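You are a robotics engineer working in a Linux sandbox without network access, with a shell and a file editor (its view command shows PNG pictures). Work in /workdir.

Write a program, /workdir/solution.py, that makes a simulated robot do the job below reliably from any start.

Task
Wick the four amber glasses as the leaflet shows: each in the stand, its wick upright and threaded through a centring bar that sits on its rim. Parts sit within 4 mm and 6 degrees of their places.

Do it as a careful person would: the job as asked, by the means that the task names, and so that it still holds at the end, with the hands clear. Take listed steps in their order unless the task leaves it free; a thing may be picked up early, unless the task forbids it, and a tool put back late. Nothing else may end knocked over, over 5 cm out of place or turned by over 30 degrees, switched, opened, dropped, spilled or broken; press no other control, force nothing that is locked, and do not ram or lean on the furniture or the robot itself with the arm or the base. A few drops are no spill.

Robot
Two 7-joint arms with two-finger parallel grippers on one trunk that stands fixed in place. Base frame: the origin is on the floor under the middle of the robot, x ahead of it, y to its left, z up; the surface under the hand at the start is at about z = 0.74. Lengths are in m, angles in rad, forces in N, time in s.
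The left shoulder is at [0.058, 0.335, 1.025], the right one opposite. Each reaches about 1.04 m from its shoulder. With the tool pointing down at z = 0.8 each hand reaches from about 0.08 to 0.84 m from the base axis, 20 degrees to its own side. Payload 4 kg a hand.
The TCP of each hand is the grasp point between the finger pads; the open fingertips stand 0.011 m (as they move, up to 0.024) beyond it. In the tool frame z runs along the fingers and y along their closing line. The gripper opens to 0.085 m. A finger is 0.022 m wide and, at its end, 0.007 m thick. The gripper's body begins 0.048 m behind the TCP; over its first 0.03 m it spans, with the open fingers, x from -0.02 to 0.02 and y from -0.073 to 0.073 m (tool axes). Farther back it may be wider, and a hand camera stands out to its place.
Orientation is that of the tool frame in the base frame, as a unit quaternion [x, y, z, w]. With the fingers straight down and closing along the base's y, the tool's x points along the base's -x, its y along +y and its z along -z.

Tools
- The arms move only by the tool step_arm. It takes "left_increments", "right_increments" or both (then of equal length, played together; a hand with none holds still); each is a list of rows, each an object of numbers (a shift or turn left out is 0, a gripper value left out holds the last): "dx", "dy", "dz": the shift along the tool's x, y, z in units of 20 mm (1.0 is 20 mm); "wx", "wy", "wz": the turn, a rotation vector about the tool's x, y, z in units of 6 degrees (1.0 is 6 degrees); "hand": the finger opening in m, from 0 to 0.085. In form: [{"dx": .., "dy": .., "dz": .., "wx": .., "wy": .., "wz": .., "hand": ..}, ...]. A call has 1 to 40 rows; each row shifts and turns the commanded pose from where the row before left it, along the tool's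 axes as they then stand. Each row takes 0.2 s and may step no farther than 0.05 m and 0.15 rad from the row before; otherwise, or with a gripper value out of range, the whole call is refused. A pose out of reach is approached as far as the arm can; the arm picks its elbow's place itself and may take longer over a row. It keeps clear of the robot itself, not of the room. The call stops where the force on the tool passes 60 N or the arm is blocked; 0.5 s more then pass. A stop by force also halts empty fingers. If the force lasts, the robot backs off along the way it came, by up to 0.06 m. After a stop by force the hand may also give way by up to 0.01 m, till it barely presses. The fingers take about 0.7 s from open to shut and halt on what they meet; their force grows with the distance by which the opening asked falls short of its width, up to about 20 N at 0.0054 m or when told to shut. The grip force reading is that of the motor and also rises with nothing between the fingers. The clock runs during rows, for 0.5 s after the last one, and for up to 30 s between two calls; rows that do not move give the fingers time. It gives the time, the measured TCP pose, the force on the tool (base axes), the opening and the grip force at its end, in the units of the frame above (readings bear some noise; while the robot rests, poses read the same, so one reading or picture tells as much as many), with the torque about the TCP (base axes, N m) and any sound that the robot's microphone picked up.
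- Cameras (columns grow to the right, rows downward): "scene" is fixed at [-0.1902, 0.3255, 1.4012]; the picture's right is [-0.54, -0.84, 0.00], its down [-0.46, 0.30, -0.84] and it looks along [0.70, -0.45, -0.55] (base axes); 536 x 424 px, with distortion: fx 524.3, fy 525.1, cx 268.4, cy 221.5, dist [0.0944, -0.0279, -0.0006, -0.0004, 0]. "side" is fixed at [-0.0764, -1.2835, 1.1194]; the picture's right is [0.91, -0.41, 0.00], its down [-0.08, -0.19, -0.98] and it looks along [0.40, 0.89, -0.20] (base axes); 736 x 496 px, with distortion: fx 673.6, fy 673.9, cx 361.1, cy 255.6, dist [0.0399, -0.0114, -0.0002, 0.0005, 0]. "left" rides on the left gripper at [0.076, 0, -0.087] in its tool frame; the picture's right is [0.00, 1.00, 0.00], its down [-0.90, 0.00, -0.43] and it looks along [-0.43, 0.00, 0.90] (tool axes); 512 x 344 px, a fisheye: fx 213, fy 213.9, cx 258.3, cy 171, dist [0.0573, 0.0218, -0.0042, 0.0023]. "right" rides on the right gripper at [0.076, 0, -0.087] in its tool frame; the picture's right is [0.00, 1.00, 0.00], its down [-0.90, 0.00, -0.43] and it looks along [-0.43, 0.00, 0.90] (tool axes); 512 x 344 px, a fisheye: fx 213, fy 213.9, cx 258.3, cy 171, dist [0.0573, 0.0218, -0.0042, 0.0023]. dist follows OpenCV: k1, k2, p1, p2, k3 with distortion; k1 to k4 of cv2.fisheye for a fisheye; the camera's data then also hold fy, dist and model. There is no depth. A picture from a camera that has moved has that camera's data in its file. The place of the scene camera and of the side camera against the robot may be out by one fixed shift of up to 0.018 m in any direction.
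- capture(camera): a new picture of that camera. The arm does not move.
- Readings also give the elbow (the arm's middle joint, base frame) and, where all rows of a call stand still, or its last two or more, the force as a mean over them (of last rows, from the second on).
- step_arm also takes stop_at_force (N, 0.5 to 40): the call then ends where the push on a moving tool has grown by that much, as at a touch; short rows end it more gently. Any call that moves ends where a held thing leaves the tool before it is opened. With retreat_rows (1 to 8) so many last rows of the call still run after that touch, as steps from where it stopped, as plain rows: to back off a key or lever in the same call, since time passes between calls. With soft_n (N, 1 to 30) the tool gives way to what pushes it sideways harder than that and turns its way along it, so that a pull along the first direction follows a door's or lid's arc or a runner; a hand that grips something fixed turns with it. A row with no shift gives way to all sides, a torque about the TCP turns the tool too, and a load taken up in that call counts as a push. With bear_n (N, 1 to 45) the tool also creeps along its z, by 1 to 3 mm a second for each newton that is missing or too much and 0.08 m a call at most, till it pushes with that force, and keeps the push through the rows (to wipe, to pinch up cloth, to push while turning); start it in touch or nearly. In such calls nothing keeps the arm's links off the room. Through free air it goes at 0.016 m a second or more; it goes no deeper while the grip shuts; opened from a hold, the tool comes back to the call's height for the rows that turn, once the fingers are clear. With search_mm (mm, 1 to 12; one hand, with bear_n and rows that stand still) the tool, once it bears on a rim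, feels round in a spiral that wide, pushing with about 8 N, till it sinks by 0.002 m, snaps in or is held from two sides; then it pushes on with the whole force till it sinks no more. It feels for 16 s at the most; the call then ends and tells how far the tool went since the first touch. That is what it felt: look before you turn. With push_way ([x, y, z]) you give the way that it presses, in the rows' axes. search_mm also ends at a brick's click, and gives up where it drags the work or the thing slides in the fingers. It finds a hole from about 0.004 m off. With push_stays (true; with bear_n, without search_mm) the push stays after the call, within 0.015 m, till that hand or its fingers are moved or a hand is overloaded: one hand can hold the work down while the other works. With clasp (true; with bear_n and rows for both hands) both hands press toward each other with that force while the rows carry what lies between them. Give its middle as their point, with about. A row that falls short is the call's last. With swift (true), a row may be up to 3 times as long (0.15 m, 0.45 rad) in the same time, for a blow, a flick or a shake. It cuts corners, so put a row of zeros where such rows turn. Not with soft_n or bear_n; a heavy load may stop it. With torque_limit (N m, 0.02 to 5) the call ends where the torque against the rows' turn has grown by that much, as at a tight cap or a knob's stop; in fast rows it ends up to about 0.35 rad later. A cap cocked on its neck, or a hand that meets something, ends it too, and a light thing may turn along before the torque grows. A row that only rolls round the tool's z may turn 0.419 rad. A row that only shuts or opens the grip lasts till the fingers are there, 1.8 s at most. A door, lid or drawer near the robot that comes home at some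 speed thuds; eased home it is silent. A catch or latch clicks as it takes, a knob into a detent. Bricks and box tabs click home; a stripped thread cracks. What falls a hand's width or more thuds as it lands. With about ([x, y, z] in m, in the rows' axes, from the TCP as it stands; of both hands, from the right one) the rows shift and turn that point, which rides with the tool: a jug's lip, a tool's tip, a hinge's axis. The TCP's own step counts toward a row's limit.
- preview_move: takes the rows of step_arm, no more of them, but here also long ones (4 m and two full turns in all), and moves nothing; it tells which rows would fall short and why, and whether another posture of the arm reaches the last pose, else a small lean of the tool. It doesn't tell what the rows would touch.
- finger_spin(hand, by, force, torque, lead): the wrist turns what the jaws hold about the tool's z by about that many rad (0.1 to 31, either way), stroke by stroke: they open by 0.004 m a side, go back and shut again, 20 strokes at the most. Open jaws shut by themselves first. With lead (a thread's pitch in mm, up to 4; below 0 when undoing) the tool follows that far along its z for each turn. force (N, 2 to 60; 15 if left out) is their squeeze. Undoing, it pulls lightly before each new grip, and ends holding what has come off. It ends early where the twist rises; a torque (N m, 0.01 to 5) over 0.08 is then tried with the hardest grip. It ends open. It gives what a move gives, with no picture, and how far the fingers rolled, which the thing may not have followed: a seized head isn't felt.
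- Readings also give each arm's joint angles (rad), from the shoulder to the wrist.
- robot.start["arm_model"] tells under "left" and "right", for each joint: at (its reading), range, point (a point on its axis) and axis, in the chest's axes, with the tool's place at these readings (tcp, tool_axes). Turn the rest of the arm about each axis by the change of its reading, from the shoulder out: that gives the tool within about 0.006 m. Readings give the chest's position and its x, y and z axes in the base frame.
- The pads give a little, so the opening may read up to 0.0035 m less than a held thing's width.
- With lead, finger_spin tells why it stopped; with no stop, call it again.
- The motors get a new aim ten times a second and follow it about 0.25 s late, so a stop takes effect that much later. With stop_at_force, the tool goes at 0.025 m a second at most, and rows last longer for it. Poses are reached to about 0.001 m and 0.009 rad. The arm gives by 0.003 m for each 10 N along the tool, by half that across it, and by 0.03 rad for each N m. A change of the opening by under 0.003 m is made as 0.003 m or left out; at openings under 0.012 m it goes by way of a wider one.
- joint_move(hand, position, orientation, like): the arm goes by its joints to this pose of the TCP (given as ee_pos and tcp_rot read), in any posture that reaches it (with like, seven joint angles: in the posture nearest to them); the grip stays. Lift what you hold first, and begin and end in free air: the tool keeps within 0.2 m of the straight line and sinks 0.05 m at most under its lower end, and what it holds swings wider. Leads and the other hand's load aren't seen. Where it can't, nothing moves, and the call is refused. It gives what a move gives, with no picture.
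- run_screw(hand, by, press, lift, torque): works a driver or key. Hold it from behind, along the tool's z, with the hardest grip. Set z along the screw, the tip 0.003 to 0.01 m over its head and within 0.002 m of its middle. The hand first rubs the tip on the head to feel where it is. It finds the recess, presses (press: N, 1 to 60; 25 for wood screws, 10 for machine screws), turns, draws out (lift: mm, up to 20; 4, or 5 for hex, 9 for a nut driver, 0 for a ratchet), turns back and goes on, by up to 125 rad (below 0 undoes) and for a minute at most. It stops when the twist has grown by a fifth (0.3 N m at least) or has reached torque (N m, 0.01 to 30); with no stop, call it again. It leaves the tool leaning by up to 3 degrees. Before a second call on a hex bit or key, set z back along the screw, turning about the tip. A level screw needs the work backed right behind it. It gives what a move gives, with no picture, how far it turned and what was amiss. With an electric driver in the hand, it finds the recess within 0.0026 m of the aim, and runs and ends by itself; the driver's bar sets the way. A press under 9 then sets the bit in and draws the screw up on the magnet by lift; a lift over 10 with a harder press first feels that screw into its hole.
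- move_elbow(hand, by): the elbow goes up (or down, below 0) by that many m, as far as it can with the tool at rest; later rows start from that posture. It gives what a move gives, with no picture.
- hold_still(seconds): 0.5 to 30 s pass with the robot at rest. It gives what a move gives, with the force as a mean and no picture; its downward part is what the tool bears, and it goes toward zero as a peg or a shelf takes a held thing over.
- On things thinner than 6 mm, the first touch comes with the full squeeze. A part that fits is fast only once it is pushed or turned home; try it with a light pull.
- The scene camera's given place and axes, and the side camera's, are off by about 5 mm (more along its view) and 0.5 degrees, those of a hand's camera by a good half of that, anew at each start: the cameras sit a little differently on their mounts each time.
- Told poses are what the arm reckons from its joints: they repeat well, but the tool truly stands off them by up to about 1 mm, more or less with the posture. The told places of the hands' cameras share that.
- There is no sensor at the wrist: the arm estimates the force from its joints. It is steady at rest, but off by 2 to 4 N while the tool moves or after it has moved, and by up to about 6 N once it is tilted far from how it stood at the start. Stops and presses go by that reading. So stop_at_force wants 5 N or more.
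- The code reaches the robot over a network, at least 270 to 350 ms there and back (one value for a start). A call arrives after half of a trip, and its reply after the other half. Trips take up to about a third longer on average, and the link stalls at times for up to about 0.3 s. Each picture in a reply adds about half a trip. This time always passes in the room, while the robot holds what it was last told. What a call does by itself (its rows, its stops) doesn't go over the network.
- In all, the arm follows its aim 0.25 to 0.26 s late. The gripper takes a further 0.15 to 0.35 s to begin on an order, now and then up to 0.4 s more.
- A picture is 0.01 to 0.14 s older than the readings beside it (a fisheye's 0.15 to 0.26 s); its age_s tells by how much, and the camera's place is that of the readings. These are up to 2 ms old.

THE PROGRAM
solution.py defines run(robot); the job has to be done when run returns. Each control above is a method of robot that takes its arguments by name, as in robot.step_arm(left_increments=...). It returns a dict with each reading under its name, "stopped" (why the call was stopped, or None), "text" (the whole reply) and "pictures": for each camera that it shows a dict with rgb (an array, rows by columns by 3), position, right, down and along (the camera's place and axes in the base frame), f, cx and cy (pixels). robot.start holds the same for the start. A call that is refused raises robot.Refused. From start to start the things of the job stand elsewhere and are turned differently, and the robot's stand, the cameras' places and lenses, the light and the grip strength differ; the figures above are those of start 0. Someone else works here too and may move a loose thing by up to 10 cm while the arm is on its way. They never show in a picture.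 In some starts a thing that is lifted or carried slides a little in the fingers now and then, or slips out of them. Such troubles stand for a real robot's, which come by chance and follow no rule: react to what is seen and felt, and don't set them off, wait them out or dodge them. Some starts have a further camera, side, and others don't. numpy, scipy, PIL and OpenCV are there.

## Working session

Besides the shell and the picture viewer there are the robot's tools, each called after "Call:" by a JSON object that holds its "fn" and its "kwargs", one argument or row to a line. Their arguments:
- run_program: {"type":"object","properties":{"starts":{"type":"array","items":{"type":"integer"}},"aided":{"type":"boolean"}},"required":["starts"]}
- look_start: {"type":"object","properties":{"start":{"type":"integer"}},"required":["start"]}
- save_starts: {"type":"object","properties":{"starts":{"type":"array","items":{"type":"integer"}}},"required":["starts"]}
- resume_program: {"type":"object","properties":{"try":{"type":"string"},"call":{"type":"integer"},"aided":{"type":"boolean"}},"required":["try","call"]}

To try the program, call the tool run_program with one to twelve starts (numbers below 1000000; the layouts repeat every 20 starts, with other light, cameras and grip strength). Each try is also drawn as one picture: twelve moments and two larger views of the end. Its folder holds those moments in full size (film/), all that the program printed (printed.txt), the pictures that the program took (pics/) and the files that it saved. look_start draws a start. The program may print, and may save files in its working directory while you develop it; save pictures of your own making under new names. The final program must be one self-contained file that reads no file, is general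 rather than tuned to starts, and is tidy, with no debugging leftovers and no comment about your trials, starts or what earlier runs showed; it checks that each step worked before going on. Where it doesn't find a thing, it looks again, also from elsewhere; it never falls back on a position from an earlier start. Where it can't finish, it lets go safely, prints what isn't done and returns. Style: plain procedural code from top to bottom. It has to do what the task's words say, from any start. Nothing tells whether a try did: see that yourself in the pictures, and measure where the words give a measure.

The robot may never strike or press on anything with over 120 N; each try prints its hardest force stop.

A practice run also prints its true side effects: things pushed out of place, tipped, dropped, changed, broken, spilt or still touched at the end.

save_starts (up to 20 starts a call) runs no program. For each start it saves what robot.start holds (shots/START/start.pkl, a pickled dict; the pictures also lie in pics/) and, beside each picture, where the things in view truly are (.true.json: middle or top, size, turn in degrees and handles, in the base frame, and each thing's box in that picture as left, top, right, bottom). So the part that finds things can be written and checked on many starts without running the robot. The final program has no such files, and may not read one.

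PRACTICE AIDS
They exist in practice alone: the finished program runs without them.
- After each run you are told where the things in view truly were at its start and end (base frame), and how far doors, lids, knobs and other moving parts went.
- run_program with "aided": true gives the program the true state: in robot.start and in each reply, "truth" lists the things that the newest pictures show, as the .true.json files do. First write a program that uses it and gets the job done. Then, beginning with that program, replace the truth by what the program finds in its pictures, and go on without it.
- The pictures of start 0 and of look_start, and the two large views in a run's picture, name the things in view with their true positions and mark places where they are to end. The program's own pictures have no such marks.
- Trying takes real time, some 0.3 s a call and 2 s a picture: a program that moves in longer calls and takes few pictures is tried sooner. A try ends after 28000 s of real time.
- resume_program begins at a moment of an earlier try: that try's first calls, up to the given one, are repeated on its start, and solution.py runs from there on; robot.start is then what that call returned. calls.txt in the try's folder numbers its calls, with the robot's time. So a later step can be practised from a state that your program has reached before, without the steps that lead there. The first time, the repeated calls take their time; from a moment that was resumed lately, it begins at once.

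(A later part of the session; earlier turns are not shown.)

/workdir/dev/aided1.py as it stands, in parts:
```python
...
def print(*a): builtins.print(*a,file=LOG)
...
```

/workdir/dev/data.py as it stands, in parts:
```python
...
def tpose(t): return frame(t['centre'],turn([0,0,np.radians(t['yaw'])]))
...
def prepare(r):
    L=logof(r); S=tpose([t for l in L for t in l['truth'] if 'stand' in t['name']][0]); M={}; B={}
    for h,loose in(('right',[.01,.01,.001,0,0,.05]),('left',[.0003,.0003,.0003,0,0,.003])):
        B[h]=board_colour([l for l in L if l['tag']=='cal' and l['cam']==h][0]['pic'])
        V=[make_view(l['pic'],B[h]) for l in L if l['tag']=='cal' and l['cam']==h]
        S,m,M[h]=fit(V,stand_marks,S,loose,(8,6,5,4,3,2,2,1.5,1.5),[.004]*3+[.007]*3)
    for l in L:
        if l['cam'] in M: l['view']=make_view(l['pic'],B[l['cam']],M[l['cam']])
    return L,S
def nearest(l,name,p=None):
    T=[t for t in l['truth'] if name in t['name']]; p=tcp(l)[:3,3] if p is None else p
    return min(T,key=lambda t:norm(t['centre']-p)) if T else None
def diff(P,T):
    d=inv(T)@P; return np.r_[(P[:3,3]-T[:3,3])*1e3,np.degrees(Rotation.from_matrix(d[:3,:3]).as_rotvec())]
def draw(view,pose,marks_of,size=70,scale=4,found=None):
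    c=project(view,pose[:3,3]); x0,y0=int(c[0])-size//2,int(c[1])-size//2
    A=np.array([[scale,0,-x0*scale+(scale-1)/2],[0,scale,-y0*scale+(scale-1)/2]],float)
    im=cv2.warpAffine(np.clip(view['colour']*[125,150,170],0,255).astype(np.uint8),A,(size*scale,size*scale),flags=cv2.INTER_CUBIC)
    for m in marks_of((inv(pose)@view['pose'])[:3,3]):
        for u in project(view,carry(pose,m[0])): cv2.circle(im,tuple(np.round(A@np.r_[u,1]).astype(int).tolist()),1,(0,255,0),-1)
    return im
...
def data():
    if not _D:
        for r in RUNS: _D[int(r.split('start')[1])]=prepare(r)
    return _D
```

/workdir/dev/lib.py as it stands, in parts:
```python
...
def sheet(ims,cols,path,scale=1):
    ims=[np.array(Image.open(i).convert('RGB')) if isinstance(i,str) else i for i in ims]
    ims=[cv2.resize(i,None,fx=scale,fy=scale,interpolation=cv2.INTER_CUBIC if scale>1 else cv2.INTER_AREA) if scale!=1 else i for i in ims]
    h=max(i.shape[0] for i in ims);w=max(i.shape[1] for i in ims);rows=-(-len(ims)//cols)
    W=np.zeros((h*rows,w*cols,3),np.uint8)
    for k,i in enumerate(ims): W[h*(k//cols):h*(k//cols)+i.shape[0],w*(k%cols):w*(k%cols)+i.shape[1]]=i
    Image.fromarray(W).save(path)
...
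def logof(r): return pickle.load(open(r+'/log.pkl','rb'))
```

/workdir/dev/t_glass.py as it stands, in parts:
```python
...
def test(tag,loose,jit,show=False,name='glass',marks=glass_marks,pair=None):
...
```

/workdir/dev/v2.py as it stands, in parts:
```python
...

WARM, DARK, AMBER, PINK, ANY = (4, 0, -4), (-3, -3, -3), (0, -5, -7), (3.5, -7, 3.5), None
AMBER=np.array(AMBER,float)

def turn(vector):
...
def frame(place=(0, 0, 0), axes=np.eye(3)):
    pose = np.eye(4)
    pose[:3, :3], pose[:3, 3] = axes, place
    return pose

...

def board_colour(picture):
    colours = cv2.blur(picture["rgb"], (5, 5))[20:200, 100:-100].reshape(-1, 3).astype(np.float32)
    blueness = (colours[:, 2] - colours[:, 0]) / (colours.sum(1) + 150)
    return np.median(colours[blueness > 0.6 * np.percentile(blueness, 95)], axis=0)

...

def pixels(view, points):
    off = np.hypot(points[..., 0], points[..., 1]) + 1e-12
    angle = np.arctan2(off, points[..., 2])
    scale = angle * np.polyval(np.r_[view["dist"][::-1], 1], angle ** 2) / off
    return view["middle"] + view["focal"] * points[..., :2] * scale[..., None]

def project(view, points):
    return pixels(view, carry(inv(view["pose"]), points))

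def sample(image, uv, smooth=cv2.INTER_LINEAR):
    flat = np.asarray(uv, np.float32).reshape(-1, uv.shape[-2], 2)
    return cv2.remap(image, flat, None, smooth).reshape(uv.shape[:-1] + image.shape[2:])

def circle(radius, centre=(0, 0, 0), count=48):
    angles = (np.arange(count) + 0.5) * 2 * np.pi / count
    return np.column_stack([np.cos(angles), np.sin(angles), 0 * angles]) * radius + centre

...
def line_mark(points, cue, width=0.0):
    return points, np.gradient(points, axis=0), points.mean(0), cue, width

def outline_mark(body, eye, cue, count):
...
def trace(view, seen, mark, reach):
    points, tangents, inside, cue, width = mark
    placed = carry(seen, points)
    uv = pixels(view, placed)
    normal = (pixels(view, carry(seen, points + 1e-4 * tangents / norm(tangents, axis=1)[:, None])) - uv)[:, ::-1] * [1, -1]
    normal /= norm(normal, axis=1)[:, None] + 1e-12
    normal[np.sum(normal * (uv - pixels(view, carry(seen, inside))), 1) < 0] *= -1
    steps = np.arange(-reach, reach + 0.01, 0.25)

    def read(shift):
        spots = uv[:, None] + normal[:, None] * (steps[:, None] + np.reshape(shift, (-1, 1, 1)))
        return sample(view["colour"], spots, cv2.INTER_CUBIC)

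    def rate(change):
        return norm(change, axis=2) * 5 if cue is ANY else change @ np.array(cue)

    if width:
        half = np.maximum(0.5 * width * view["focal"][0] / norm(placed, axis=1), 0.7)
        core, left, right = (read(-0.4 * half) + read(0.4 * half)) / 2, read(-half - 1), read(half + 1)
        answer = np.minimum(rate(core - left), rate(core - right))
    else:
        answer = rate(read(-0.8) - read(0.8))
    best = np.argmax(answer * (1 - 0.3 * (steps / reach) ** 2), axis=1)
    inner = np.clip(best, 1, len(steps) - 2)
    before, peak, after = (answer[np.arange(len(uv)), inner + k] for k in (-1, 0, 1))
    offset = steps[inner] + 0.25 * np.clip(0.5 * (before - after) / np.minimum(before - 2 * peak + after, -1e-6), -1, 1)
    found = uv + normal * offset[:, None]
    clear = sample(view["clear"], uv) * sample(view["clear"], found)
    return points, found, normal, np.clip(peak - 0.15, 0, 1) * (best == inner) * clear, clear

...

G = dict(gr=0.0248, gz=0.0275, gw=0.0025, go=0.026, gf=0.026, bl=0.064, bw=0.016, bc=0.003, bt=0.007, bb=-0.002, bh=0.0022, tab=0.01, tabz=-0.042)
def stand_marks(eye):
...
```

View /workdir/v/a.png

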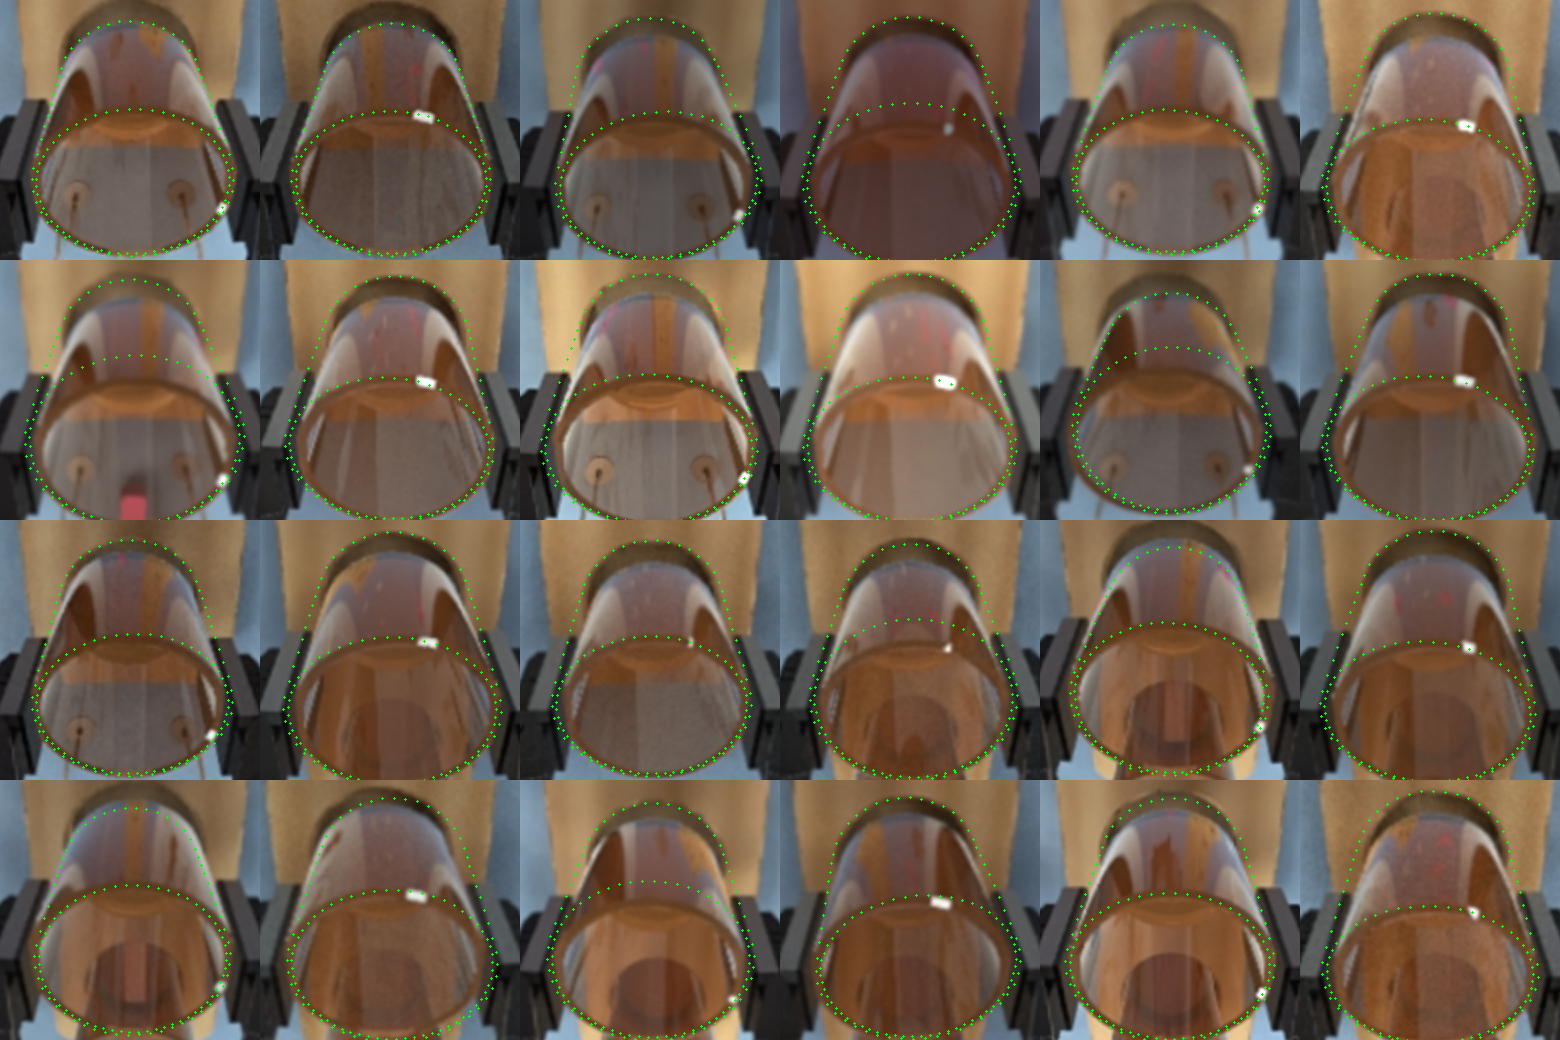

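```bash
cd /workdir; cat > dev/t2.py <<'E'
from t_glass import *
import v2
for s,(L,S) in data().items():
    print(s,[np.round(board_colour(l['pic'])).astype(int).tolist() for l in L if l['tag'] in('survey','cal')][:7])
rim=lambda eye:[line_mark(circle(G['gr'], (0, 0, G['gz']), 60), G['cue'], G['gw'])]
j=np.array([.001,.001,.001,0,0,0])
for cue in (AMBER,np.array([-3,-4,-4.]),np.array([4,-4,-10.])):
    G['cue']=cue; print(cue)
    test('glass',[.01,.01,.01,.1,.1,0],j,marks=rim)
    test('gheld',[.01,.001,.01,0,.1,0],j,marks=rim)
E
python dev/t2.py
```

```text
0 [[138, 154, 171], [125, 141, 156], [129, 146, 163], [107, 122, 138], [124, 141, 157], [109, 123, 137], [129, 145, 161]]
1 [[146, 170, 196], [-9223372036854775808, -9223372036854775808, -9223372036854775808], [254, 254, 237], [-9223372036854775808, -9223372036854775808, -9223372036854775808], [-9223372036854775808, -9223372036854775808, -9223372036854775808], [148, 172, 200], [150, 174, 200]]
4 [[142, 160, 186], [177, 196, 222], [117, 132, 152], [127, 144, 165], [125, 141, 162], [129, 147, 172], [126, 143, 166]]
5 [[143, 161, 176], [145, 160, 178], [126, 142, 158], [131, 148, 167], [121, 135, 151], [121, 138, 152], [119, 136, 149]]
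6 [[129, 147, 161], [134, 149, 163], [103, 115, 129], [113, 127, 142], [125, 139, 154], [105, 122, 136], [99, 114, 127]]
8 [[139, 166, 187], [143, 165, 181], [125, 145, 160], [122, 143, 159], [114, 133, 147], [130, 156, 177], [133, 160, 180]]
9 [[150, 165, 185], [146, 173, 205], [124, 149, 178], [110, 133, 162], [127, 152, 182], [136, 150, 170], [130, 144, 162]]
11 [[142, 168, 195], [119, 141, 168], [101, 120, 145], [100, 120, 147], [97, 115, 141], [112, 135, 159], [102, 123, 144]]
12 [[151, 175, 194], [120, 136, 147], [109, 125, 136], [100, 115, 128], [104, 119, 131], [129, 151, 168], [119, 139, 154]]
15 [[180, 204, 236], [159, 173, 197], [140, 154, 176], [128, 143, 164], [143, 157, 178], [168, 189, 220], [157, 177, 204]]
16 [[129, 152, 172], [125, 144, 166], [104, 123, 143], [100, 118, 140], [110, 129, 151], [115, 136, 156], [104, 122, 140]]
17 [[145, 171, 191], [124, 144, 159], [94, 112, 125], [103, 123, 137], [103, 122, 136], [125, 148, 166], [111, 132, 146]]
[ 0. -5. -7.]
glass 49 
  mean [-0.83 -0.18  3.55 -0.84  0.07  0.    0.77  0.03  0.  ] 
  std  [1.05 0.95 1.31 1.35 0.86 0.   0.1  0.03 0.  ] 
  max  [2.85 2.49 3.04 3.43 2.65 0.   0.18 0.14 0.  ] min match 0.58
gheld 47 
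  mean [-0.48  0.26  0.4  -0.   -0.11  0.    0.38  0.01  0.  ] 
  std  [2.13 0.9  2.17 0.   1.16 0.   0.12 0.04 0.  ] 
  max  [5.86 1.91 5.36 0.   2.94 0.   0.23 0.11 0.  ] min match 0.16
[-3. -4. -4.]
glass 49 
  mean [-0.56 -0.2   3.   -0.74 -0.05  0.    0.74  0.03  0.  ] 
  std  [1.07 0.93 1.39 1.43 0.77 0.   0.11 0.03 0.  ] 
  max  [2.83 2.34 3.25 3.01 2.67 0.   0.23 0.1  0.  ] min match 0.51
gheld 47 
  mean [-0.07  0.14  0.16  0.   -0.18  0.    0.35  0.02  0.  ] 
  std  [2.91 0.88 2.68 0.   1.81 0.   0.12 0.06 0.  ] 
  max  [7.1  2.66 6.49 0.   6.08 0.   0.23 0.24 0.  ] min match 0.13
[  4.  -4. -10.]
glass 49 
  mean [-1.05 -0.14  4.06 -0.73  0.17  0.    0.75  0.03  0.  ] 
  std  [0.92 0.97 1.1  1.28 0.91 0.   0.11 0.03 0.  ] 
  max  [2.94 2.65 2.45 2.52 2.87 0.   0.18 0.06 0.  ] min match 0.56
gheld 47 
  mean [-0.35  0.01  0.42 -0.    0.24  0.    0.41 -0.03  0.  ] 
  std  [1.73 0.8  1.41 0.   0.94 0.   0.15 0.04 0.  ] 
  max  [6.13 2.1  5.07 0.   2.3  0.   0.3  0.16 0.  ] min match 0.11
numpy/_core/fromnumeric.py:3860: RuntimeWarning: Mean of empty slice.
  return _methods._mean(a, axis=axis, dtype=dtype,
numpy/_core/_methods.py:136: RuntimeWarning: invalid value encountered in divide
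  ret = um.true_divide(
/workdir/dev/t2.py:4: RuntimeWarning: invalid value encountered in cast
  print(s,[np.round(board_colour(l['pic'])).astype(int).tolist() for l in L if l['tag'] in('survey','cal')][:7])
```

```bash
cd /workdir; python -c "
import sys; sys.path.insert(0,'dev')
from lib import *
L=logof('runs/006_start1')
C=[l for l in L if l['cam']=='left']
print([l['tag'] for l in C])
sheet([l['pic']['rgb'] for l in C[:6]],3,'v/a.png')
sheet([f'shots/{s}/pics/'+sorted(x for x in __import__('os').listdir(f'shots/{s}/pics') if x.endswith(h+'.png'))[0] for s in range(20) for h in('left','right')],8,'v/b.png',0.4)
"
```

```text
['survey', 'cal', 'cal', 'cal', 'glass', 'glass_low', 'gheld', 'gplaced', 'glass', 'glass_low', 'gheld', 'gplaced']
```

View /workdir/v/a.png

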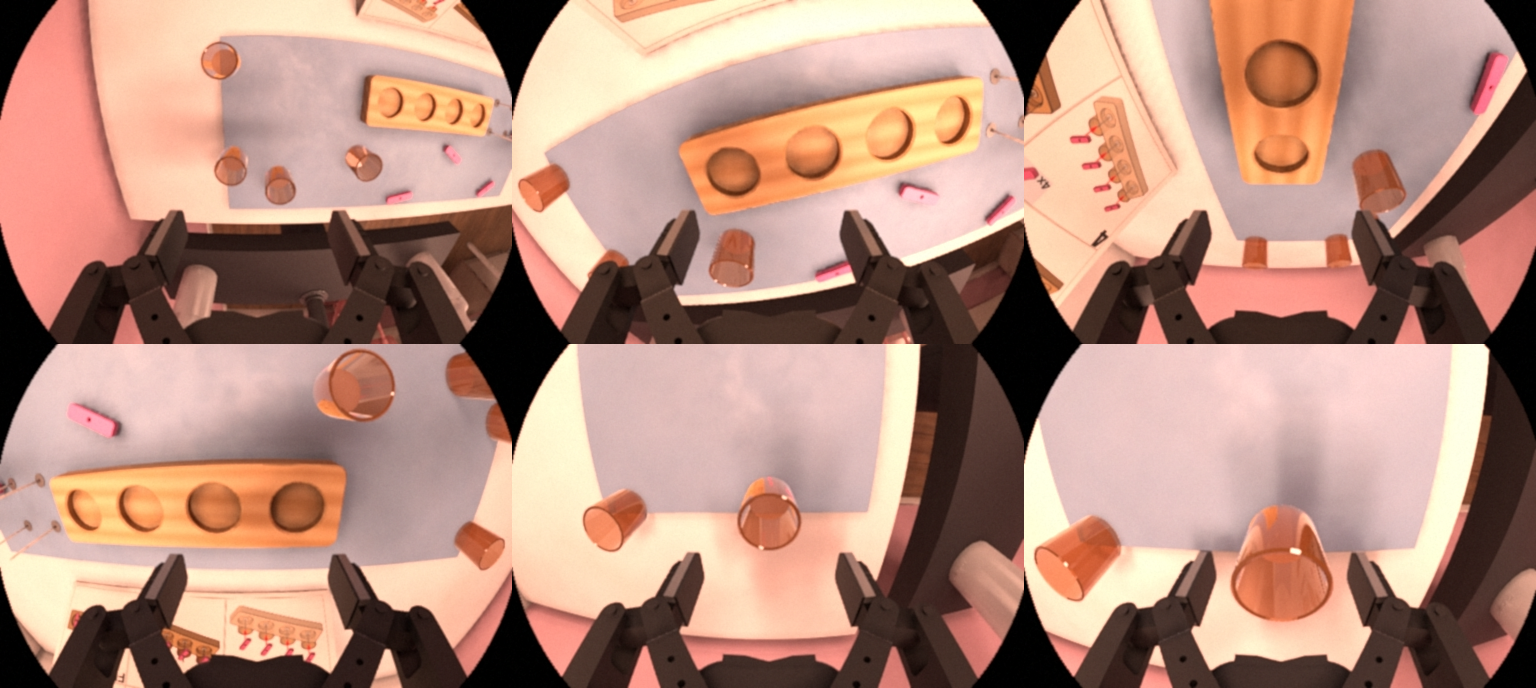

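View /workdir/v/b.png

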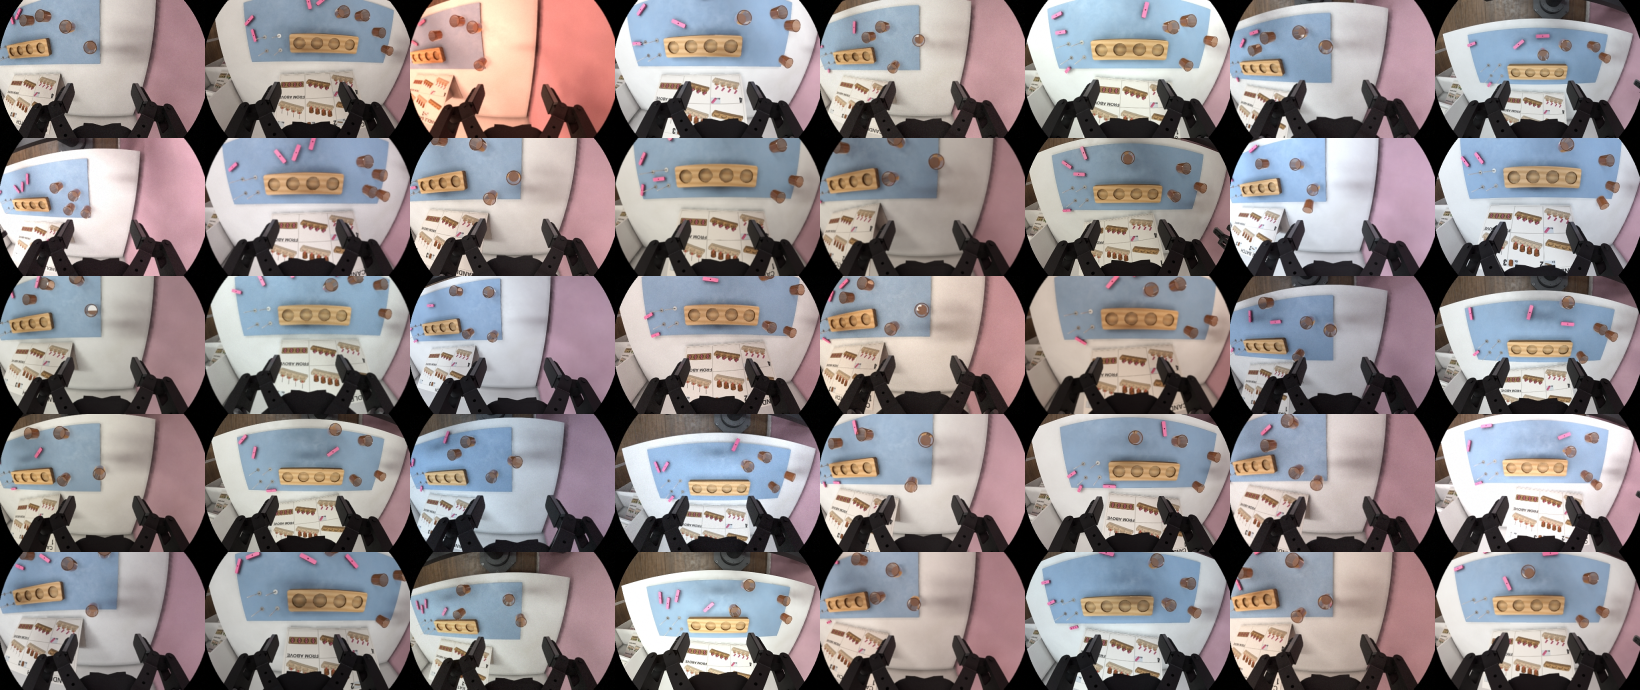

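```bash
cd /workdir; python - <<'E'
import re
s=open('dev/v2.py').read()
a=s.index('def board_colour'); b=s.index('def pixels')
s=s[:a]+'''def grid(low, high, step, z):
    x, y = np.meshgrid(np.arange(low[0], high[0], step), np.arange(low[1], high[1], step), indexing="ij")
    return np.dstack([x, y, np.full_like(x, z)])

def make_view(picture, mount=np.eye(4)):
    axes = np.column_stack([picture[key] for key in ("right", "down", "along")])
    view = {"pose": frame(picture["position"], Rotation.from_matrix(axes).as_matrix()) @ mount,
            "focal": np.array([picture["f"], picture["fy"]]), "middle": np.array([picture["cx"], picture["cy"]]),
            "dist": np.array(picture["dist"], float)}
    rgb = cv2.GaussianBlur(picture["rgb"].astype(np.float32), (0, 0), 0.6)
    ground = sample(rgb, project(view, grid((0.25, -0.6), (0.65, 0.3), 0.01, 0.74))).reshape(-1, 3)
    ground = ground[ground.min(1) > 0.45 * np.percentile(ground.min(1), 95)]
    blueness = ground[:, 2] / ground[:, 0]
    view["colour"] = rgb / np.median(ground[blueness >= np.percentile(blueness, 65)], axis=0)
    view["b"] = np.median(ground[blueness >= np.percentile(blueness, 65)], axis=0)
    black = (view["colour"].max(2) < 0.42).astype(np.uint8)
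    view["clear"] = 1 - cv2.dilate(cv2.erode(black, np.ones((9, 9))), np.ones((13, 13))).astype(np.float32)
    return view

'''+s[b:]
open('dev/v2.py','w').write(s)
s=open('dev/data.py').read()
s=s.replace("        B[h]=board_colour([l for l in L if l['tag']=='cal' and l['cam']==h][0]['pic'])\n","").replace(",B[h])",")").replace("B[l['cam']],","")
open('dev/data.py','w').write(s)
E
cat > dev/t2.py <<'E'
from t_glass import *
for s,(L,S) in data().items():
  for h in('left','right'):
    b=np.array([l['view']['b'] for l in L if l['cam']==h]); c=b/b[:,1:2]
    print(s,h[0],b.mean(0).round(),b[:,1].min().round(),b[:,1].max().round(),np.ptp(c,axis=0))
ims=[]
for s in (1,5,8,15):
    L=data()[s][0]
    for tag in('glass_low','gheld'):
      for h in('left','right'):
        v=[l for l in L if l['tag']==tag and l['cam']==h][0]['view']
        im=np.clip(v['colour']*[125,150,170],0,255).astype(np.uint8); e=cv2.Canny((v['clear']*255).astype(np.uint8),50,100)>0; im[e]=(0,255,0)
        ims.append(im[120:300,160:350])
sheet(ims,4,'v/a.png',1.7)
E
python dev/t2.py
```

```text
0 l [128. 147. 165.] 128.0 161.0 [0.01 0.   0.01]
0 r [123. 140. 157.] 125.0 165.0 [0.01 0.   0.01]
1 l [214. 182. 180.] 166.0 202.0 [0.01 0.   0.01]
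1 r [151. 178. 207.] 150.0 200.0 [0.01 0.   0.01]
4 l [137. 154. 178.] 140.0 206.0 [0.02 0.   0.02]
4 r [132. 150. 176.] 132.0 179.0 [0.02 0.   0.02]
5 l [136. 153. 172.] 129.0 171.0 [0.01 0.   0.01]
5 r [124. 143. 158.] 124.0 165.0 [0.02 0.   0.01]
6 l [118. 133. 148.] 116.0 155.0 [0.02 0.   0.03]
6 r [112. 131. 145.] 113.0 157.0 [0.02 0.   0.03]
8 l [130. 153. 170.] 138.0 169.0 [0.01 0.   0.01]
8 r [134. 162. 185.] 136.0 181.0 [0.01 0.   0.02]
9 l [126. 152. 184.] 137.0 185.0 [0.01 0.   0.02]
9 r [139. 154. 175.] 138.0 171.0 [0.02 0.   0.01]
11 l [104. 126. 153.] 116.0 144.0 [0.02 0.   0.03]
11 r [116. 140. 165.] 123.0 156.0 [0.01 0.   0.02]
12 l [109. 127. 140.] 117.0 142.0 [0.02 0.   0.01]
12 r [125. 148. 165.] 135.0 168.0 [0.02 0.   0.01]
15 l [146. 163. 187.] 152.0 179.0 [0.01 0.   0.01]
15 r [163. 186. 217.] 158.0 209.0 [0.01 0.   0.01]
16 l [113. 133. 156.] 119.0 151.0 [0.02 0.   0.02]
16 r [118. 141. 162.] 119.0 162.0 [0.02 0.   0.01]
17 l [109. 130. 146.] 117.0 153.0 [0.01 0.   0.01]
17 r [131. 156. 175.] 133.0 179.0 [0.01 0.   0.01]
```

View /workdir/v/a.png

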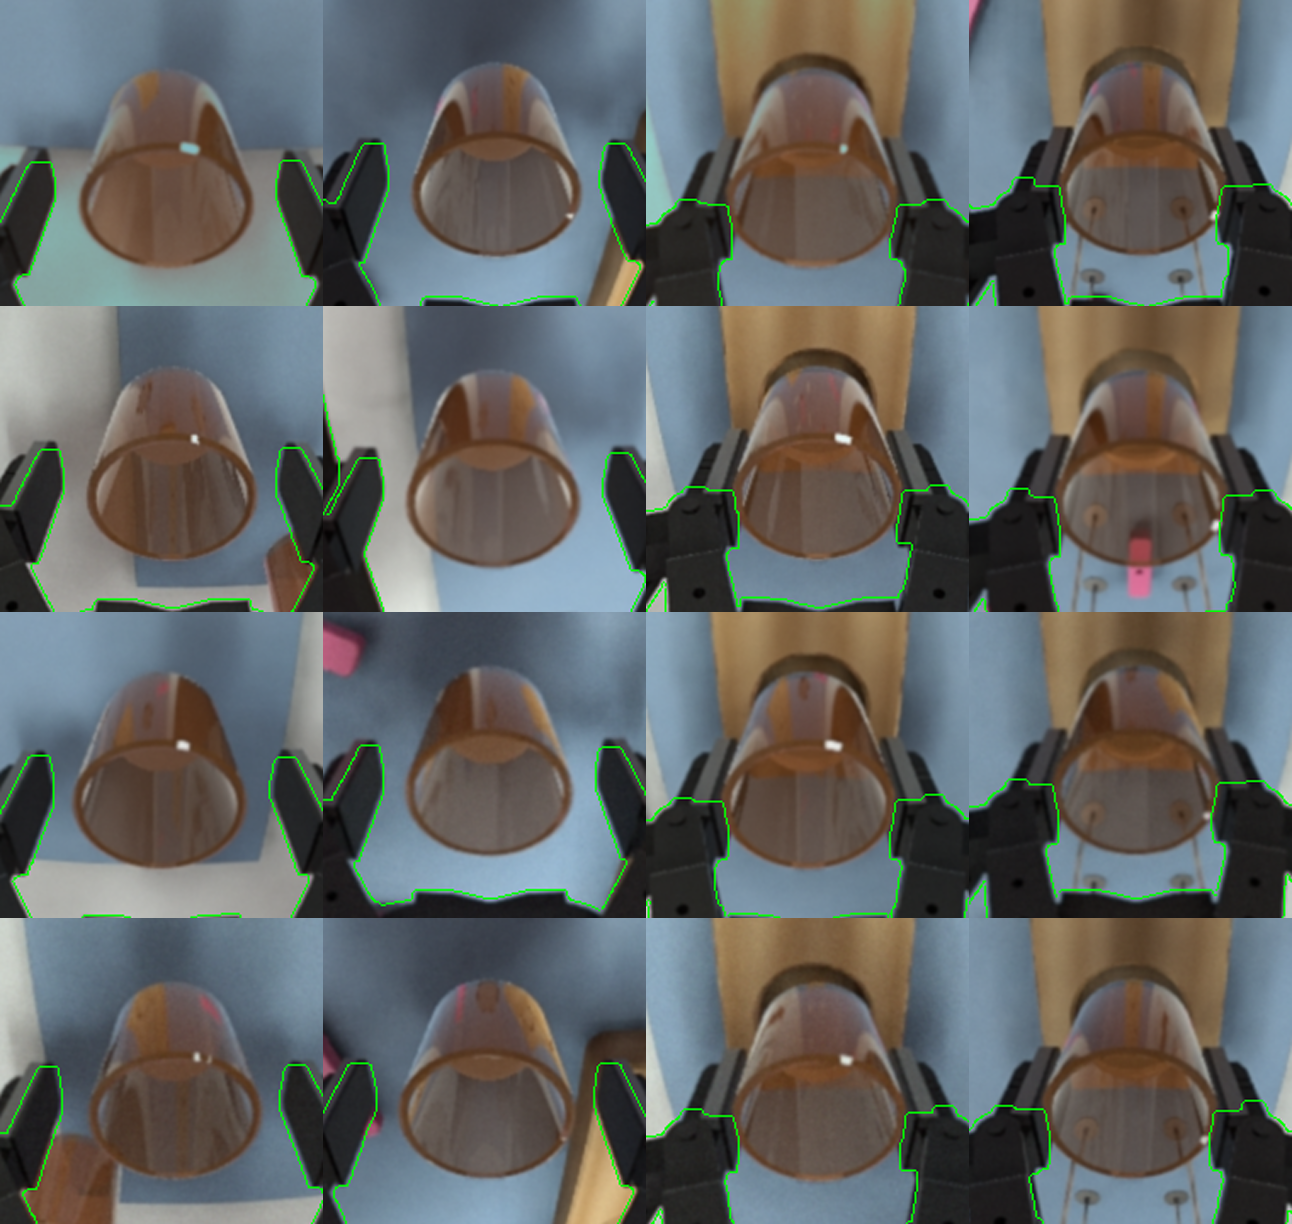

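```bash
cd /workdir; python - <<'E'
s=open('dev/v2.py').read()
s=s.replace('''WARM, DARK, AMBER, PINK, ANY = (4, 0, -4), (-3, -3, -3), (0, -5, -7), (3.5, -7, 3.5), None
AMBER=np.array(AMBER,float)
''','''def WARM(inner, outer): return (inner - outer) @ [4, 0, -4]
def DARK(inner, outer): return (inner - outer) @ [-3, -3, -3]
def PINK(inner, outer): return (inner - outer) @ [3.5, -7, 3.5]
def ANY(inner, outer): return 5 * norm(inner - outer, axis=-1)
def brown(c): return (c[..., 0] - c[..., 2]) / (c[..., 0] + c[..., 2] + 0.1) * G['k1'] - c.sum(-1) * G['k2']
def AMBER(inner, outer): return brown(inner) - brown(outer)
''')
s=s.replace('''    def rate(change):
        return norm(change, axis=2) * 5 if cue is ANY else change @ np.array(cue)

''','').replace('rate(core - left), rate(core - right)','cue(core, left), cue(core, right)').replace('rate(read(-0.8) - read(0.8))','cue(read(-0.8), read(0.8))').replace('AMBER/2','ANY').replace('G = dict(','G = dict(k1=10,k2=2,')
open('dev/v2.py','w').write(s)
E
cat > dev/t2.py <<'E'
from t_glass import *
rim=lambda eye:[line_mark(circle(G['gr'], (0, 0, G['gz']), 60), AMBER, G['gw'])]
j=np.array([.001,.001,.001,0,0,0])
for k1,k2 in((10,0),(10,2),(5,3)):
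    G['k1']=k1;G['k2']=k2; print(k1,k2)
    test('glass',[.01,.01,.01,.1,.1,0],j,marks=rim)
    test('glass_low',[.01,.01,.01,.1,.1,0],j,marks=rim)
    test('gheld',[.01,.01,.01,0,.1,0],j,marks=rim)
E
python dev/t2.py
```

```text
10 0
glass 49 
  mean [-1.33 -0.07  4.57 -0.48  0.43  0.    0.59  0.03  0.  ] 
  std  [0.92 0.98 0.87 1.09 0.59 0.   0.13 0.02 0.  ] 
  max  [2.98 2.16 2.9  2.78 1.69 0.   0.3  0.05 0.  ] min match 0.29
glass_low 49 
  mean [-1.66  0.12  1.97  0.19 -0.18  0.    0.66 -0.    0.  ] 
  std  [0.76 0.92 0.55 0.47 0.29 0.   0.11 0.02 0.  ] 
  max  [1.97 1.88 1.46 1.49 0.92 0.   0.23 0.03 0.  ] min match 0.43
gheld 47 
  mean [-0.4   0.23  0.67 -0.    0.48  0.    0.49  0.01  0.  ] 
  std  [1.12 0.91 0.85 0.   0.83 0.   0.13 0.03 0.  ] 
  max  [2.48 2.05 2.2  0.   2.12 0.   0.21 0.09 0.  ] min match 0.29
10 2
glass 49 
  mean [-1.12 -0.1   4.15 -0.68  0.28  0.    0.78  0.03  0.  ] 
  std  [0.91 0.95 1.04 1.25 0.87 0.   0.09 0.02 0.  ] 
  max  [2.86 2.6  2.44 2.41 2.49 0.   0.17 0.05 0.  ] min match 0.61
glass_low 49 
  mean [-1.5   0.14  1.71  0.03 -0.14  0.    0.74  0.01  0.  ] 
  std  [0.77 0.92 0.62 0.7  0.61 0.   0.08 0.01 0.  ] 
  max  [2.53 1.91 2.02 3.9  3.77 0.   0.22 0.04 0.  ] min match 0.52
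gheld 47 
  mean [-0.09  0.28  0.31 -0.    0.64  0.    0.5   0.    0.  ] 
  std  [1.09 0.94 0.89 0.   1.04 0.   0.13 0.03 0.  ] 
  max  [3.21 2.1  2.22 0.   4.58 0.   0.26 0.08 0.  ] min match 0.24
5 3
glass 49 
  mean [-0.84 -0.17  3.57 -0.81  0.12  0.    0.77  0.04  0.  ] 
  std  [1.   0.95 1.25 1.35 0.88 0.   0.1  0.03 0.  ] 
  max  [2.84 2.57 2.9  3.46 2.67 0.   0.2  0.1  0.  ] min match 0.57
glass_low 49 
  mean [-1.39  0.1   1.57 -0.04 -0.09  0.    0.7   0.01  0.  ] 
  std  [0.84 0.92 0.67 0.64 0.58 0.   0.09 0.02 0.  ] 
  max  [2.71 1.87 2.14 3.   3.59 0.   0.24 0.04 0.  ] min match 0.46
gheld 47 
  mean [-0.9   0.05  0.91 -0.   -0.16  0.    0.4   0.02  0.  ] 
  std  [2.15 0.84 1.73 0.   1.24 0.   0.12 0.04 0.  ] 
  max  [6.14 2.06 5.16 0.   4.17 0.   0.25 0.09 0.  ] min match 0.15
```

```bash
cd /workdir; cat > dev/t2.py <<'E'
from t_glass import *
rim=lambda eye:[line_mark(circle(G['gr'], (0, 0, G['gz']), 60), AMBER, G['gw'])]
j=np.array([.001,.001,.001,0,0,0])
G['k1']=12;G['k2']=1.2
for gr,gz,gw in((.0254,.0275,.0025),(.0254,.027,.002),(.0254,.027,.003)):
    G.update(gr=gr,gz=gz,gw=gw); print(gr,gz,gw)
    test('glass',[.01,.01,.01,.1,.1,0],j,marks=rim)
    test('glass_low',[.01,.01,.01,.1,.1,0],j,marks=rim)
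    test('gheld',[.01,.01,.01,0,.1,0],j,marks=rim)
    test('gplaced',[.01,.01,.01,.1,.1,0],j,marks=rim)
E
sed -i "s/print(tag,len(out),'.n  mean',out.mean(0),'.n  std ',out.std(0),'.n  max ',np.abs(out-out.mean(0)).max(0),/print('%-9s'%tag,len(out),'mean',out.mean(0),'std',out.std(0)[:6],'max',np.abs(out-out.mean(0)).max(0)[:6].round(1),/" dev/t_glass.py; python dev/t2.py
```

```text
0.0254 0.0275 0.0025
glass     49 mean [-2.95 -0.09  8.03 -0.57  0.3   0.    0.76  0.03  0.  ] std [0.86 0.97 0.87 1.39 0.81 0.  ] max [2.8 2.6 2.2 3.  2.3 0. ] min match 0.59
glass_low 49 mean [-3.43  0.12  3.73  0.05 -0.15  0.    0.75  0.01  0.  ] std [0.78 0.95 0.66 0.81 0.44 0.  ] max [2.4 1.9 2.7 4.9 2.5 0. ] min match 0.51
gheld     47 mean [-1.51  0.23  2.02 -0.    0.98  0.    0.54  0.02  0.  ] std [1.45 0.89 1.03 0.   0.92 0.  ] max [6.2 2.1 3.9 0.  1.9 0. ] min match 0.21
gplaced   48 mean [-0.15 -0.06  3.3  -0.87  0.01  0.    0.54  0.04  0.  ] std [0.91 0.95 0.84 3.3  0.63 0.  ] max [2.3 1.8 1.9 5.2 1.4 0. ] min match 0.41
0.0254 0.027 0.002
glass     49 mean [-2.89 -0.08  7.4  -0.6   0.38  0.    0.77  0.03  0.  ] std [0.82 0.96 0.81 1.32 0.64 0.  ] max [2.7 2.5 2.1 2.6 1.8 0. ] min match 0.6
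glass_low 49 mean [-3.43  0.11  3.22  0.04 -0.22  0.    0.76  0.01  0.  ] std [0.75 0.92 0.57 0.67 0.46 0.  ] max [2.4 1.9 1.5 3.8 2.7 0. ] min match 0.52
gheld     47 mean [-1.77  0.18  1.68  0.    0.66  0.    0.54  0.01  0.  ] std [1.54 0.9  1.04 0.   1.17 0.  ] max [5.5 2.1 3.5 0.  4.6 0. ] min match 0.12
gplaced   48 mean [-0.27 -0.11  2.89 -0.91  0.13  0.    0.55  0.04  0.  ] std [0.87 0.94 0.86 2.96 0.73 0.  ] max [2.3 1.8 1.8 5.  1.6 0. ] min match 0.39
0.0254 0.027 0.003
glass     49 mean [-2.95 -0.11  7.52 -0.52  0.32  0.    0.75  0.04  0.  ] std [0.85 0.98 0.93 1.44 0.89 0.  ] max [2.7 2.7 2.4 2.7 2.5 0. ] min match 0.56
glass_low 49 mean [-3.31  0.15  3.22  0.1  -0.12  0.    0.72  0.01  0.  ] std [0.77 0.94 0.66 0.68 0.59 0.  ] max [1.9 1.9 2.6 3.3 3.7 0. ] min match 0.49
gheld     47 mean [-0.93  0.18  1.14  0.    1.13  0.    0.5   0.02  0.  ] std [1.65 0.89 1.35 0.   1.35 0.  ] max [5.9 2.1 5.2 0.  6.4 0. ] min match 0.24
gplaced   48 mean [-0.25  0.03  2.86 -0.74 -0.19  0.    0.54  0.03  0.  ] std [0.99 0.96 0.82 3.53 0.51 0.  ] max [2.3 1.7 1.8 5.2 1.1 0. ] min match 0.41
```

```bash
cd /workdir; sed -i 's/((.0254,.0275,.0025),(.0254,.027,.002),(.0254,.027,.003))/((.0241,.0275,.0025),(.0242,.027,.002),(.0242,.027,.003))/' dev/t2.py; python dev/t2.py
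```

```text
0.0241 0.0275 0.0025
glass     49 mean [ 0.69 -0.08  0.24 -0.59  0.3   0.    0.76  0.01  0.  ] std [0.9  0.99 0.92 1.   0.93 0.  ] max [2.8 2.5 2.2 2.3 2.5 0. ] min match 0.58
glass_low 49 mean [ 0.66  0.11 -0.45  0.17 -0.09  0.    0.74  0.    0.  ] std [0.74 0.91 0.55 0.41 0.28 0.  ] max [2.2 1.9 1.6 1.2 0.9 0. ] min match 0.54
gheld     47 mean [ 2.21  0.27 -1.97 -0.    0.75  0.    0.53  0.    0.  ] std [1.11 0.92 0.91 0.   0.82 0.  ] max [2.7 1.9 2.7 0.  2.  0. ] min match 0.31
gplaced   48 mean [ 3.36 -0.06 -3.37 -0.64  0.08  0.    0.54  0.01  0.  ] std [0.88 0.96 0.77 2.73 0.66 0.  ] max [2.1 1.7 1.7 4.9 1.5 0. ] min match 0.39
0.0242 0.027 0.002
glass     49 mean [ 0.44 -0.06  0.27 -0.63  0.31  0.    0.77  0.01  0.  ] std [0.89 0.97 0.94 0.98 0.87 0.  ] max [2.7 2.4 2.2 2.  2.5 0. ] min match 0.6
glass_low 49 mean [ 0.27  0.11 -0.67  0.04 -0.22  0.    0.76  0.    0.  ] std [0.72 0.91 0.57 0.7  0.45 0.  ] max [2.4 1.9 1.5 4.  2.5 0. ] min match 0.53
gheld     47 mean [ 1.61  0.26 -2.01  0.    0.61  0.    0.56  0.01  0.  ] std [1.09 0.9  0.82 0.   1.05 0.  ] max [2.8 2.  2.5 0.  4.8 0. ] min match 0.31
gplaced   48 mean [ 2.95 -0.09 -3.24 -0.61  0.2   0.    0.53  0.01  0.  ] std [0.83 0.91 0.79 2.35 0.65 0.  ] max [2.  1.7 1.7 4.8 1.5 0. ] min match 0.37
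0.0242 0.027 0.003
glass     49 mean [ 0.36 -0.1   0.43 -0.49  0.31  0.    0.74  0.02  0.  ] std [0.99 0.98 1.02 1.09 0.98 0.  ] max [2.8 2.5 2.5 2.4 2.4 0. ] min match 0.54
glass_low 49 mean [ 0.44  0.11 -0.6   0.19 -0.01  0.    0.71 -0.    0.  ] std [0.76 0.91 0.56 0.46 0.24 0.  ] max [1.8 2.  1.7 1.7 0.8 0. ] min match 0.51
gheld     47 mean [ 2.4   0.22 -2.42  0.    1.09  0.    0.5   0.01  0.  ] std [1.34 0.93 1.07 0.   1.02 0.  ] max [2.7 2.  2.7 0.  2.2 0. ] min match 0.3
gplaced   48 mean [ 2.99  0.03 -3.27 -0.52 -0.15  0.    0.53 -0.    0.  ] std [0.89 0.97 0.77 3.01 0.57 0.  ] max [2.4 1.8 1.7 4.9 1.2 0. ] min match 0.38
```

```bash
cd /workdir; cat > dev/t2.py <<'E'
from t_glass import *
def OUT(a,b): return AMBER(b,a)
rim=lambda eye:[line_mark(circle(G['go'], (0, 0, G['gz']), 60), AMBER),line_mark(circle(G['gi'], (0, 0, G['gz']), 60), OUT)]
j=np.array([.001,.001,.001,0,0,0])
G['k1']=12;G['k2']=1.2
for go,gi,gz in((.026,.023,.027),(.0257,.0228,.027),(.026,.0225,.027)):
    G.update(go=go,gz=gz,gi=gi); print(go,gi,gz)
    test('glass',[.01,.01,.01,.1,.1,0],j,marks=rim)
    test('glass_low',[.01,.01,.01,.1,.1,0],j,marks=rim)
    test('gheld',[.01,.01,.01,0,.1,0],j,marks=rim,show=True)
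    test('gplaced',[.01,.01,.01,.1,.1,0],j,marks=rim)
E
python dev/t2.py
```

```text
0.026 0.023 0.027
glass     49 mean [-0.83 -0.    1.52 -0.01  0.33  0.    0.72  0.16 -0.35] std [0.88 0.98 0.69 0.47 0.76 0.  ] max [2.  2.  2.  1.3 1.8 0. ] min match 0.63
glass_low 49 mean [-0.37  0.14 -0.25  0.4  -0.22  0.    0.58  0.25 -0.45] std [1.23 1.03 0.79 0.9  0.64 0.  ] max [3.2 2.1 1.7 2.1 2.  0. ] min match 0.47
gheld     47 mean [ 1.34  0.26 -1.84 -0.    1.37  0.    0.54  0.26 -0.17] std [0.93 0.9  0.75 0.   0.76 0.  ] max [2.6 2.  1.8 0.  2.1 0. ] min match 0.4
gplaced   48 mean [-0.14  0.01  0.5  -0.3   0.46  0.    0.63  0.11 -0.43] std [0.83 0.9  0.61 0.93 0.57 0.  ] max [2.2 2.  1.6 1.6 1.3 0. ] min match 0.5
0.0257 0.0228 0.027
glass     49 mean [-0.01 -0.01 -0.13 -0.06  0.37  0.    0.74  0.14 -0.3 ] std [0.85 0.97 0.57 0.51 0.7  0.  ] max [1.9 2.1 1.7 1.5 1.9 0. ] min match 0.65
glass_low 49 mean [ 0.37  0.17 -1.11  0.27 -0.27  0.    0.61  0.24 -0.41] std [1.15 0.9  0.77 1.2  0.59 0.  ] max [2.9 1.6 2.  6.4 2.2 0. ] min match 0.48
gheld     47 mean [ 1.93  0.26 -2.51  0.    1.24  0.    0.55  0.21 -0.16] std [0.89 0.91 0.74 0.   0.68 0.  ] max [2.3 2.  1.9 0.  1.5 0. ] min match 0.4
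gplaced   48 mean [ 0.77  0.   -1.08 -0.26  0.45  0.    0.64  0.11 -0.37] std [0.8  0.91 0.56 0.96 0.54 0.  ] max [2.2 2.  1.4 1.7 1.4 0. ] min match 0.53
0.026 0.0225 0.027
glass     49 mean [-0.94 -0.05  1.63 -0.12  0.09  0.    0.56  0.1  -0.89] std [1.27 0.94 1.45 1.01 0.86 0.  ] max [3.3 2.1 3.2 3.4 2.6 0. ] min match 0.5
glass_low 49 mean [-0.52  0.03 -0.06  0.74 -0.13  0.    0.45  0.12 -0.83] std [1.64 0.98 1.2  1.61 0.67 0.  ] max [3.1 2.  2.3 3.7 2.  0. ] min match 0.4
gheld     47 mean [ 2.41  0.28 -2.85  0.    1.7   0.    0.45  0.35 -0.26] std [1.82 0.88 1.1  0.   1.16 0.  ] max [3.4 2.3 2.3 0.  2.6 0. ] min match 0.36
gplaced   48 mean [-0.38  0.12  0.72 -0.32  0.25  0.    0.5   0.07 -0.96] std [1.01 0.87 1.01 0.94 0.59 0.  ] max [2.9 1.7 3.  2.5 1.9 0. ] min match 0.41
```

```bash
cd /workdir; cat > dev/t2.py <<'E'
from t_glass import *
def OUT(a,b): return AMBER(b,a)
rim=lambda eye:[line_mark(circle(G['go'], (0, 0, G['gz']), 60), AMBER),line_mark(circle(G['gi'], (0, 0, G['gz']), 60), OUT)]
both=lambda eye: rim(eye)+[outline_mark(np.vstack([circle(G['go'], (0, 0, 0.0275)), circle(G['gf'], (0, 0, -0.0275))]), eye, ANY, 60)]
j=np.array([.001,.001,.001,0,0,0])
G['k1']=12;G['k2']=1.2
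G.update(go=.0258,gz=.0273,gi=.0233,gf=.025)
for mk in(rim,both):
    test('glass',[.01,.01,.01,.1,.1,0],j,marks=mk)
    test('glass_low',[.01,.01,.01,.1,.1,0],j,marks=mk)
    test('gheld',[.01,.01,.01,0,.1,0],j,marks=mk)
    test('gplaced',[.01,.01,.01,.1,.1,0],j,marks=mk)
ims=[]
for s in(4,8,15):
  for tag in('glass_low','gheld'):
    l=[l for l in data()[s][0] if l['tag']==tag][1]; T=tpose(nearest(l,'glass'))
    P,m,_=fit([l['view']],rim,T,[.01,.01,.01,.02,.02,0]); print(diff(P,T))
    ims.append(draw(l['view'],P,both,130,4))
sheet(ims,3,'v/a.png')
E
python dev/t2.py
```

```text
glass     49 mean [-0.53 -0.06  1.5  -0.09  0.38  0.    0.82  0.01 -0.  ] std [0.81 0.93 0.55 0.47 0.42 0.  ] max [2.3 2.2 1.4 1.2 1.  0. ] min match 0.68
glass_low 49 mean [-0.44  0.08  0.1   0.16 -0.03  0.    0.75  0.09 -0.12] std [0.78 0.9  0.52 0.31 0.23 0.  ] max [1.7 1.9 1.5 0.7 0.7 0. ] min match 0.58
gheld     47 mean [-0.2   0.27 -0.39  0.    0.1   0.    0.61  0.02 -0.06] std [0.84 0.92 0.69 0.   0.64 0.  ] max [1.9 2.  1.8 0.  1.6 0. ] min match 0.45
gplaced   48 mean [ 0.56  0.06  0.02 -0.16  0.39  0.    0.72  0.02 -0.03] std [0.85 0.87 0.53 1.27 0.28 0.  ] max [2.1 1.8 1.3 2.  0.7 0. ] min match 0.6
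glass     49 mean [-1.22 -0.11  1.87  0.2  -0.08  0.    0.8   0.07 -0.02] std [0.79 0.86 0.53 1.15 0.42 0.  ] max [2.  1.9 1.3 1.9 2.2 0. ] min match 0.69
glass_low 49 mean [-1.21  0.04  0.58  0.28 -0.17  0.    0.71  0.11 -0.05] std [0.8  0.9  0.56 1.08 0.31 0.  ] max [1.7 1.8 1.5 1.8 1.2 0. ] min match 0.57
gheld     47 mean [-1.35  0.23  0.37  0.   -1.09  0.    0.6   0.09 -0.08] std [0.82 0.91 0.6  0.   0.46 0.  ] max [1.9 1.9 2.  0.  1.7 0. ] min match 0.46
gplaced   48 mean [-1.04  0.01  1.27  0.23  0.02  0.    0.69  0.05 -0.  ] std [0.98 0.85 0.68 1.17 0.3  0.  ] max [1.9 1.7 1.6 2.5 0.9 0. ] min match 0.58
[ 0.83 -0.98 -0.1   0.09  0.38  0.  ]
[ 0.75 -0.72  0.52  0.02  0.17 -0.  ]
[-0.2  -0.33  0.48 -0.17 -0.12 -0.  ]
[-0.01  0.13  1.37 -0.53  0.12 -0.  ]
[ 0.49  0.02 -0.31 -0.19  0.26  0.  ]
[ 0.73  0.36  0.09  0.12 -0.11  0.  ]
```

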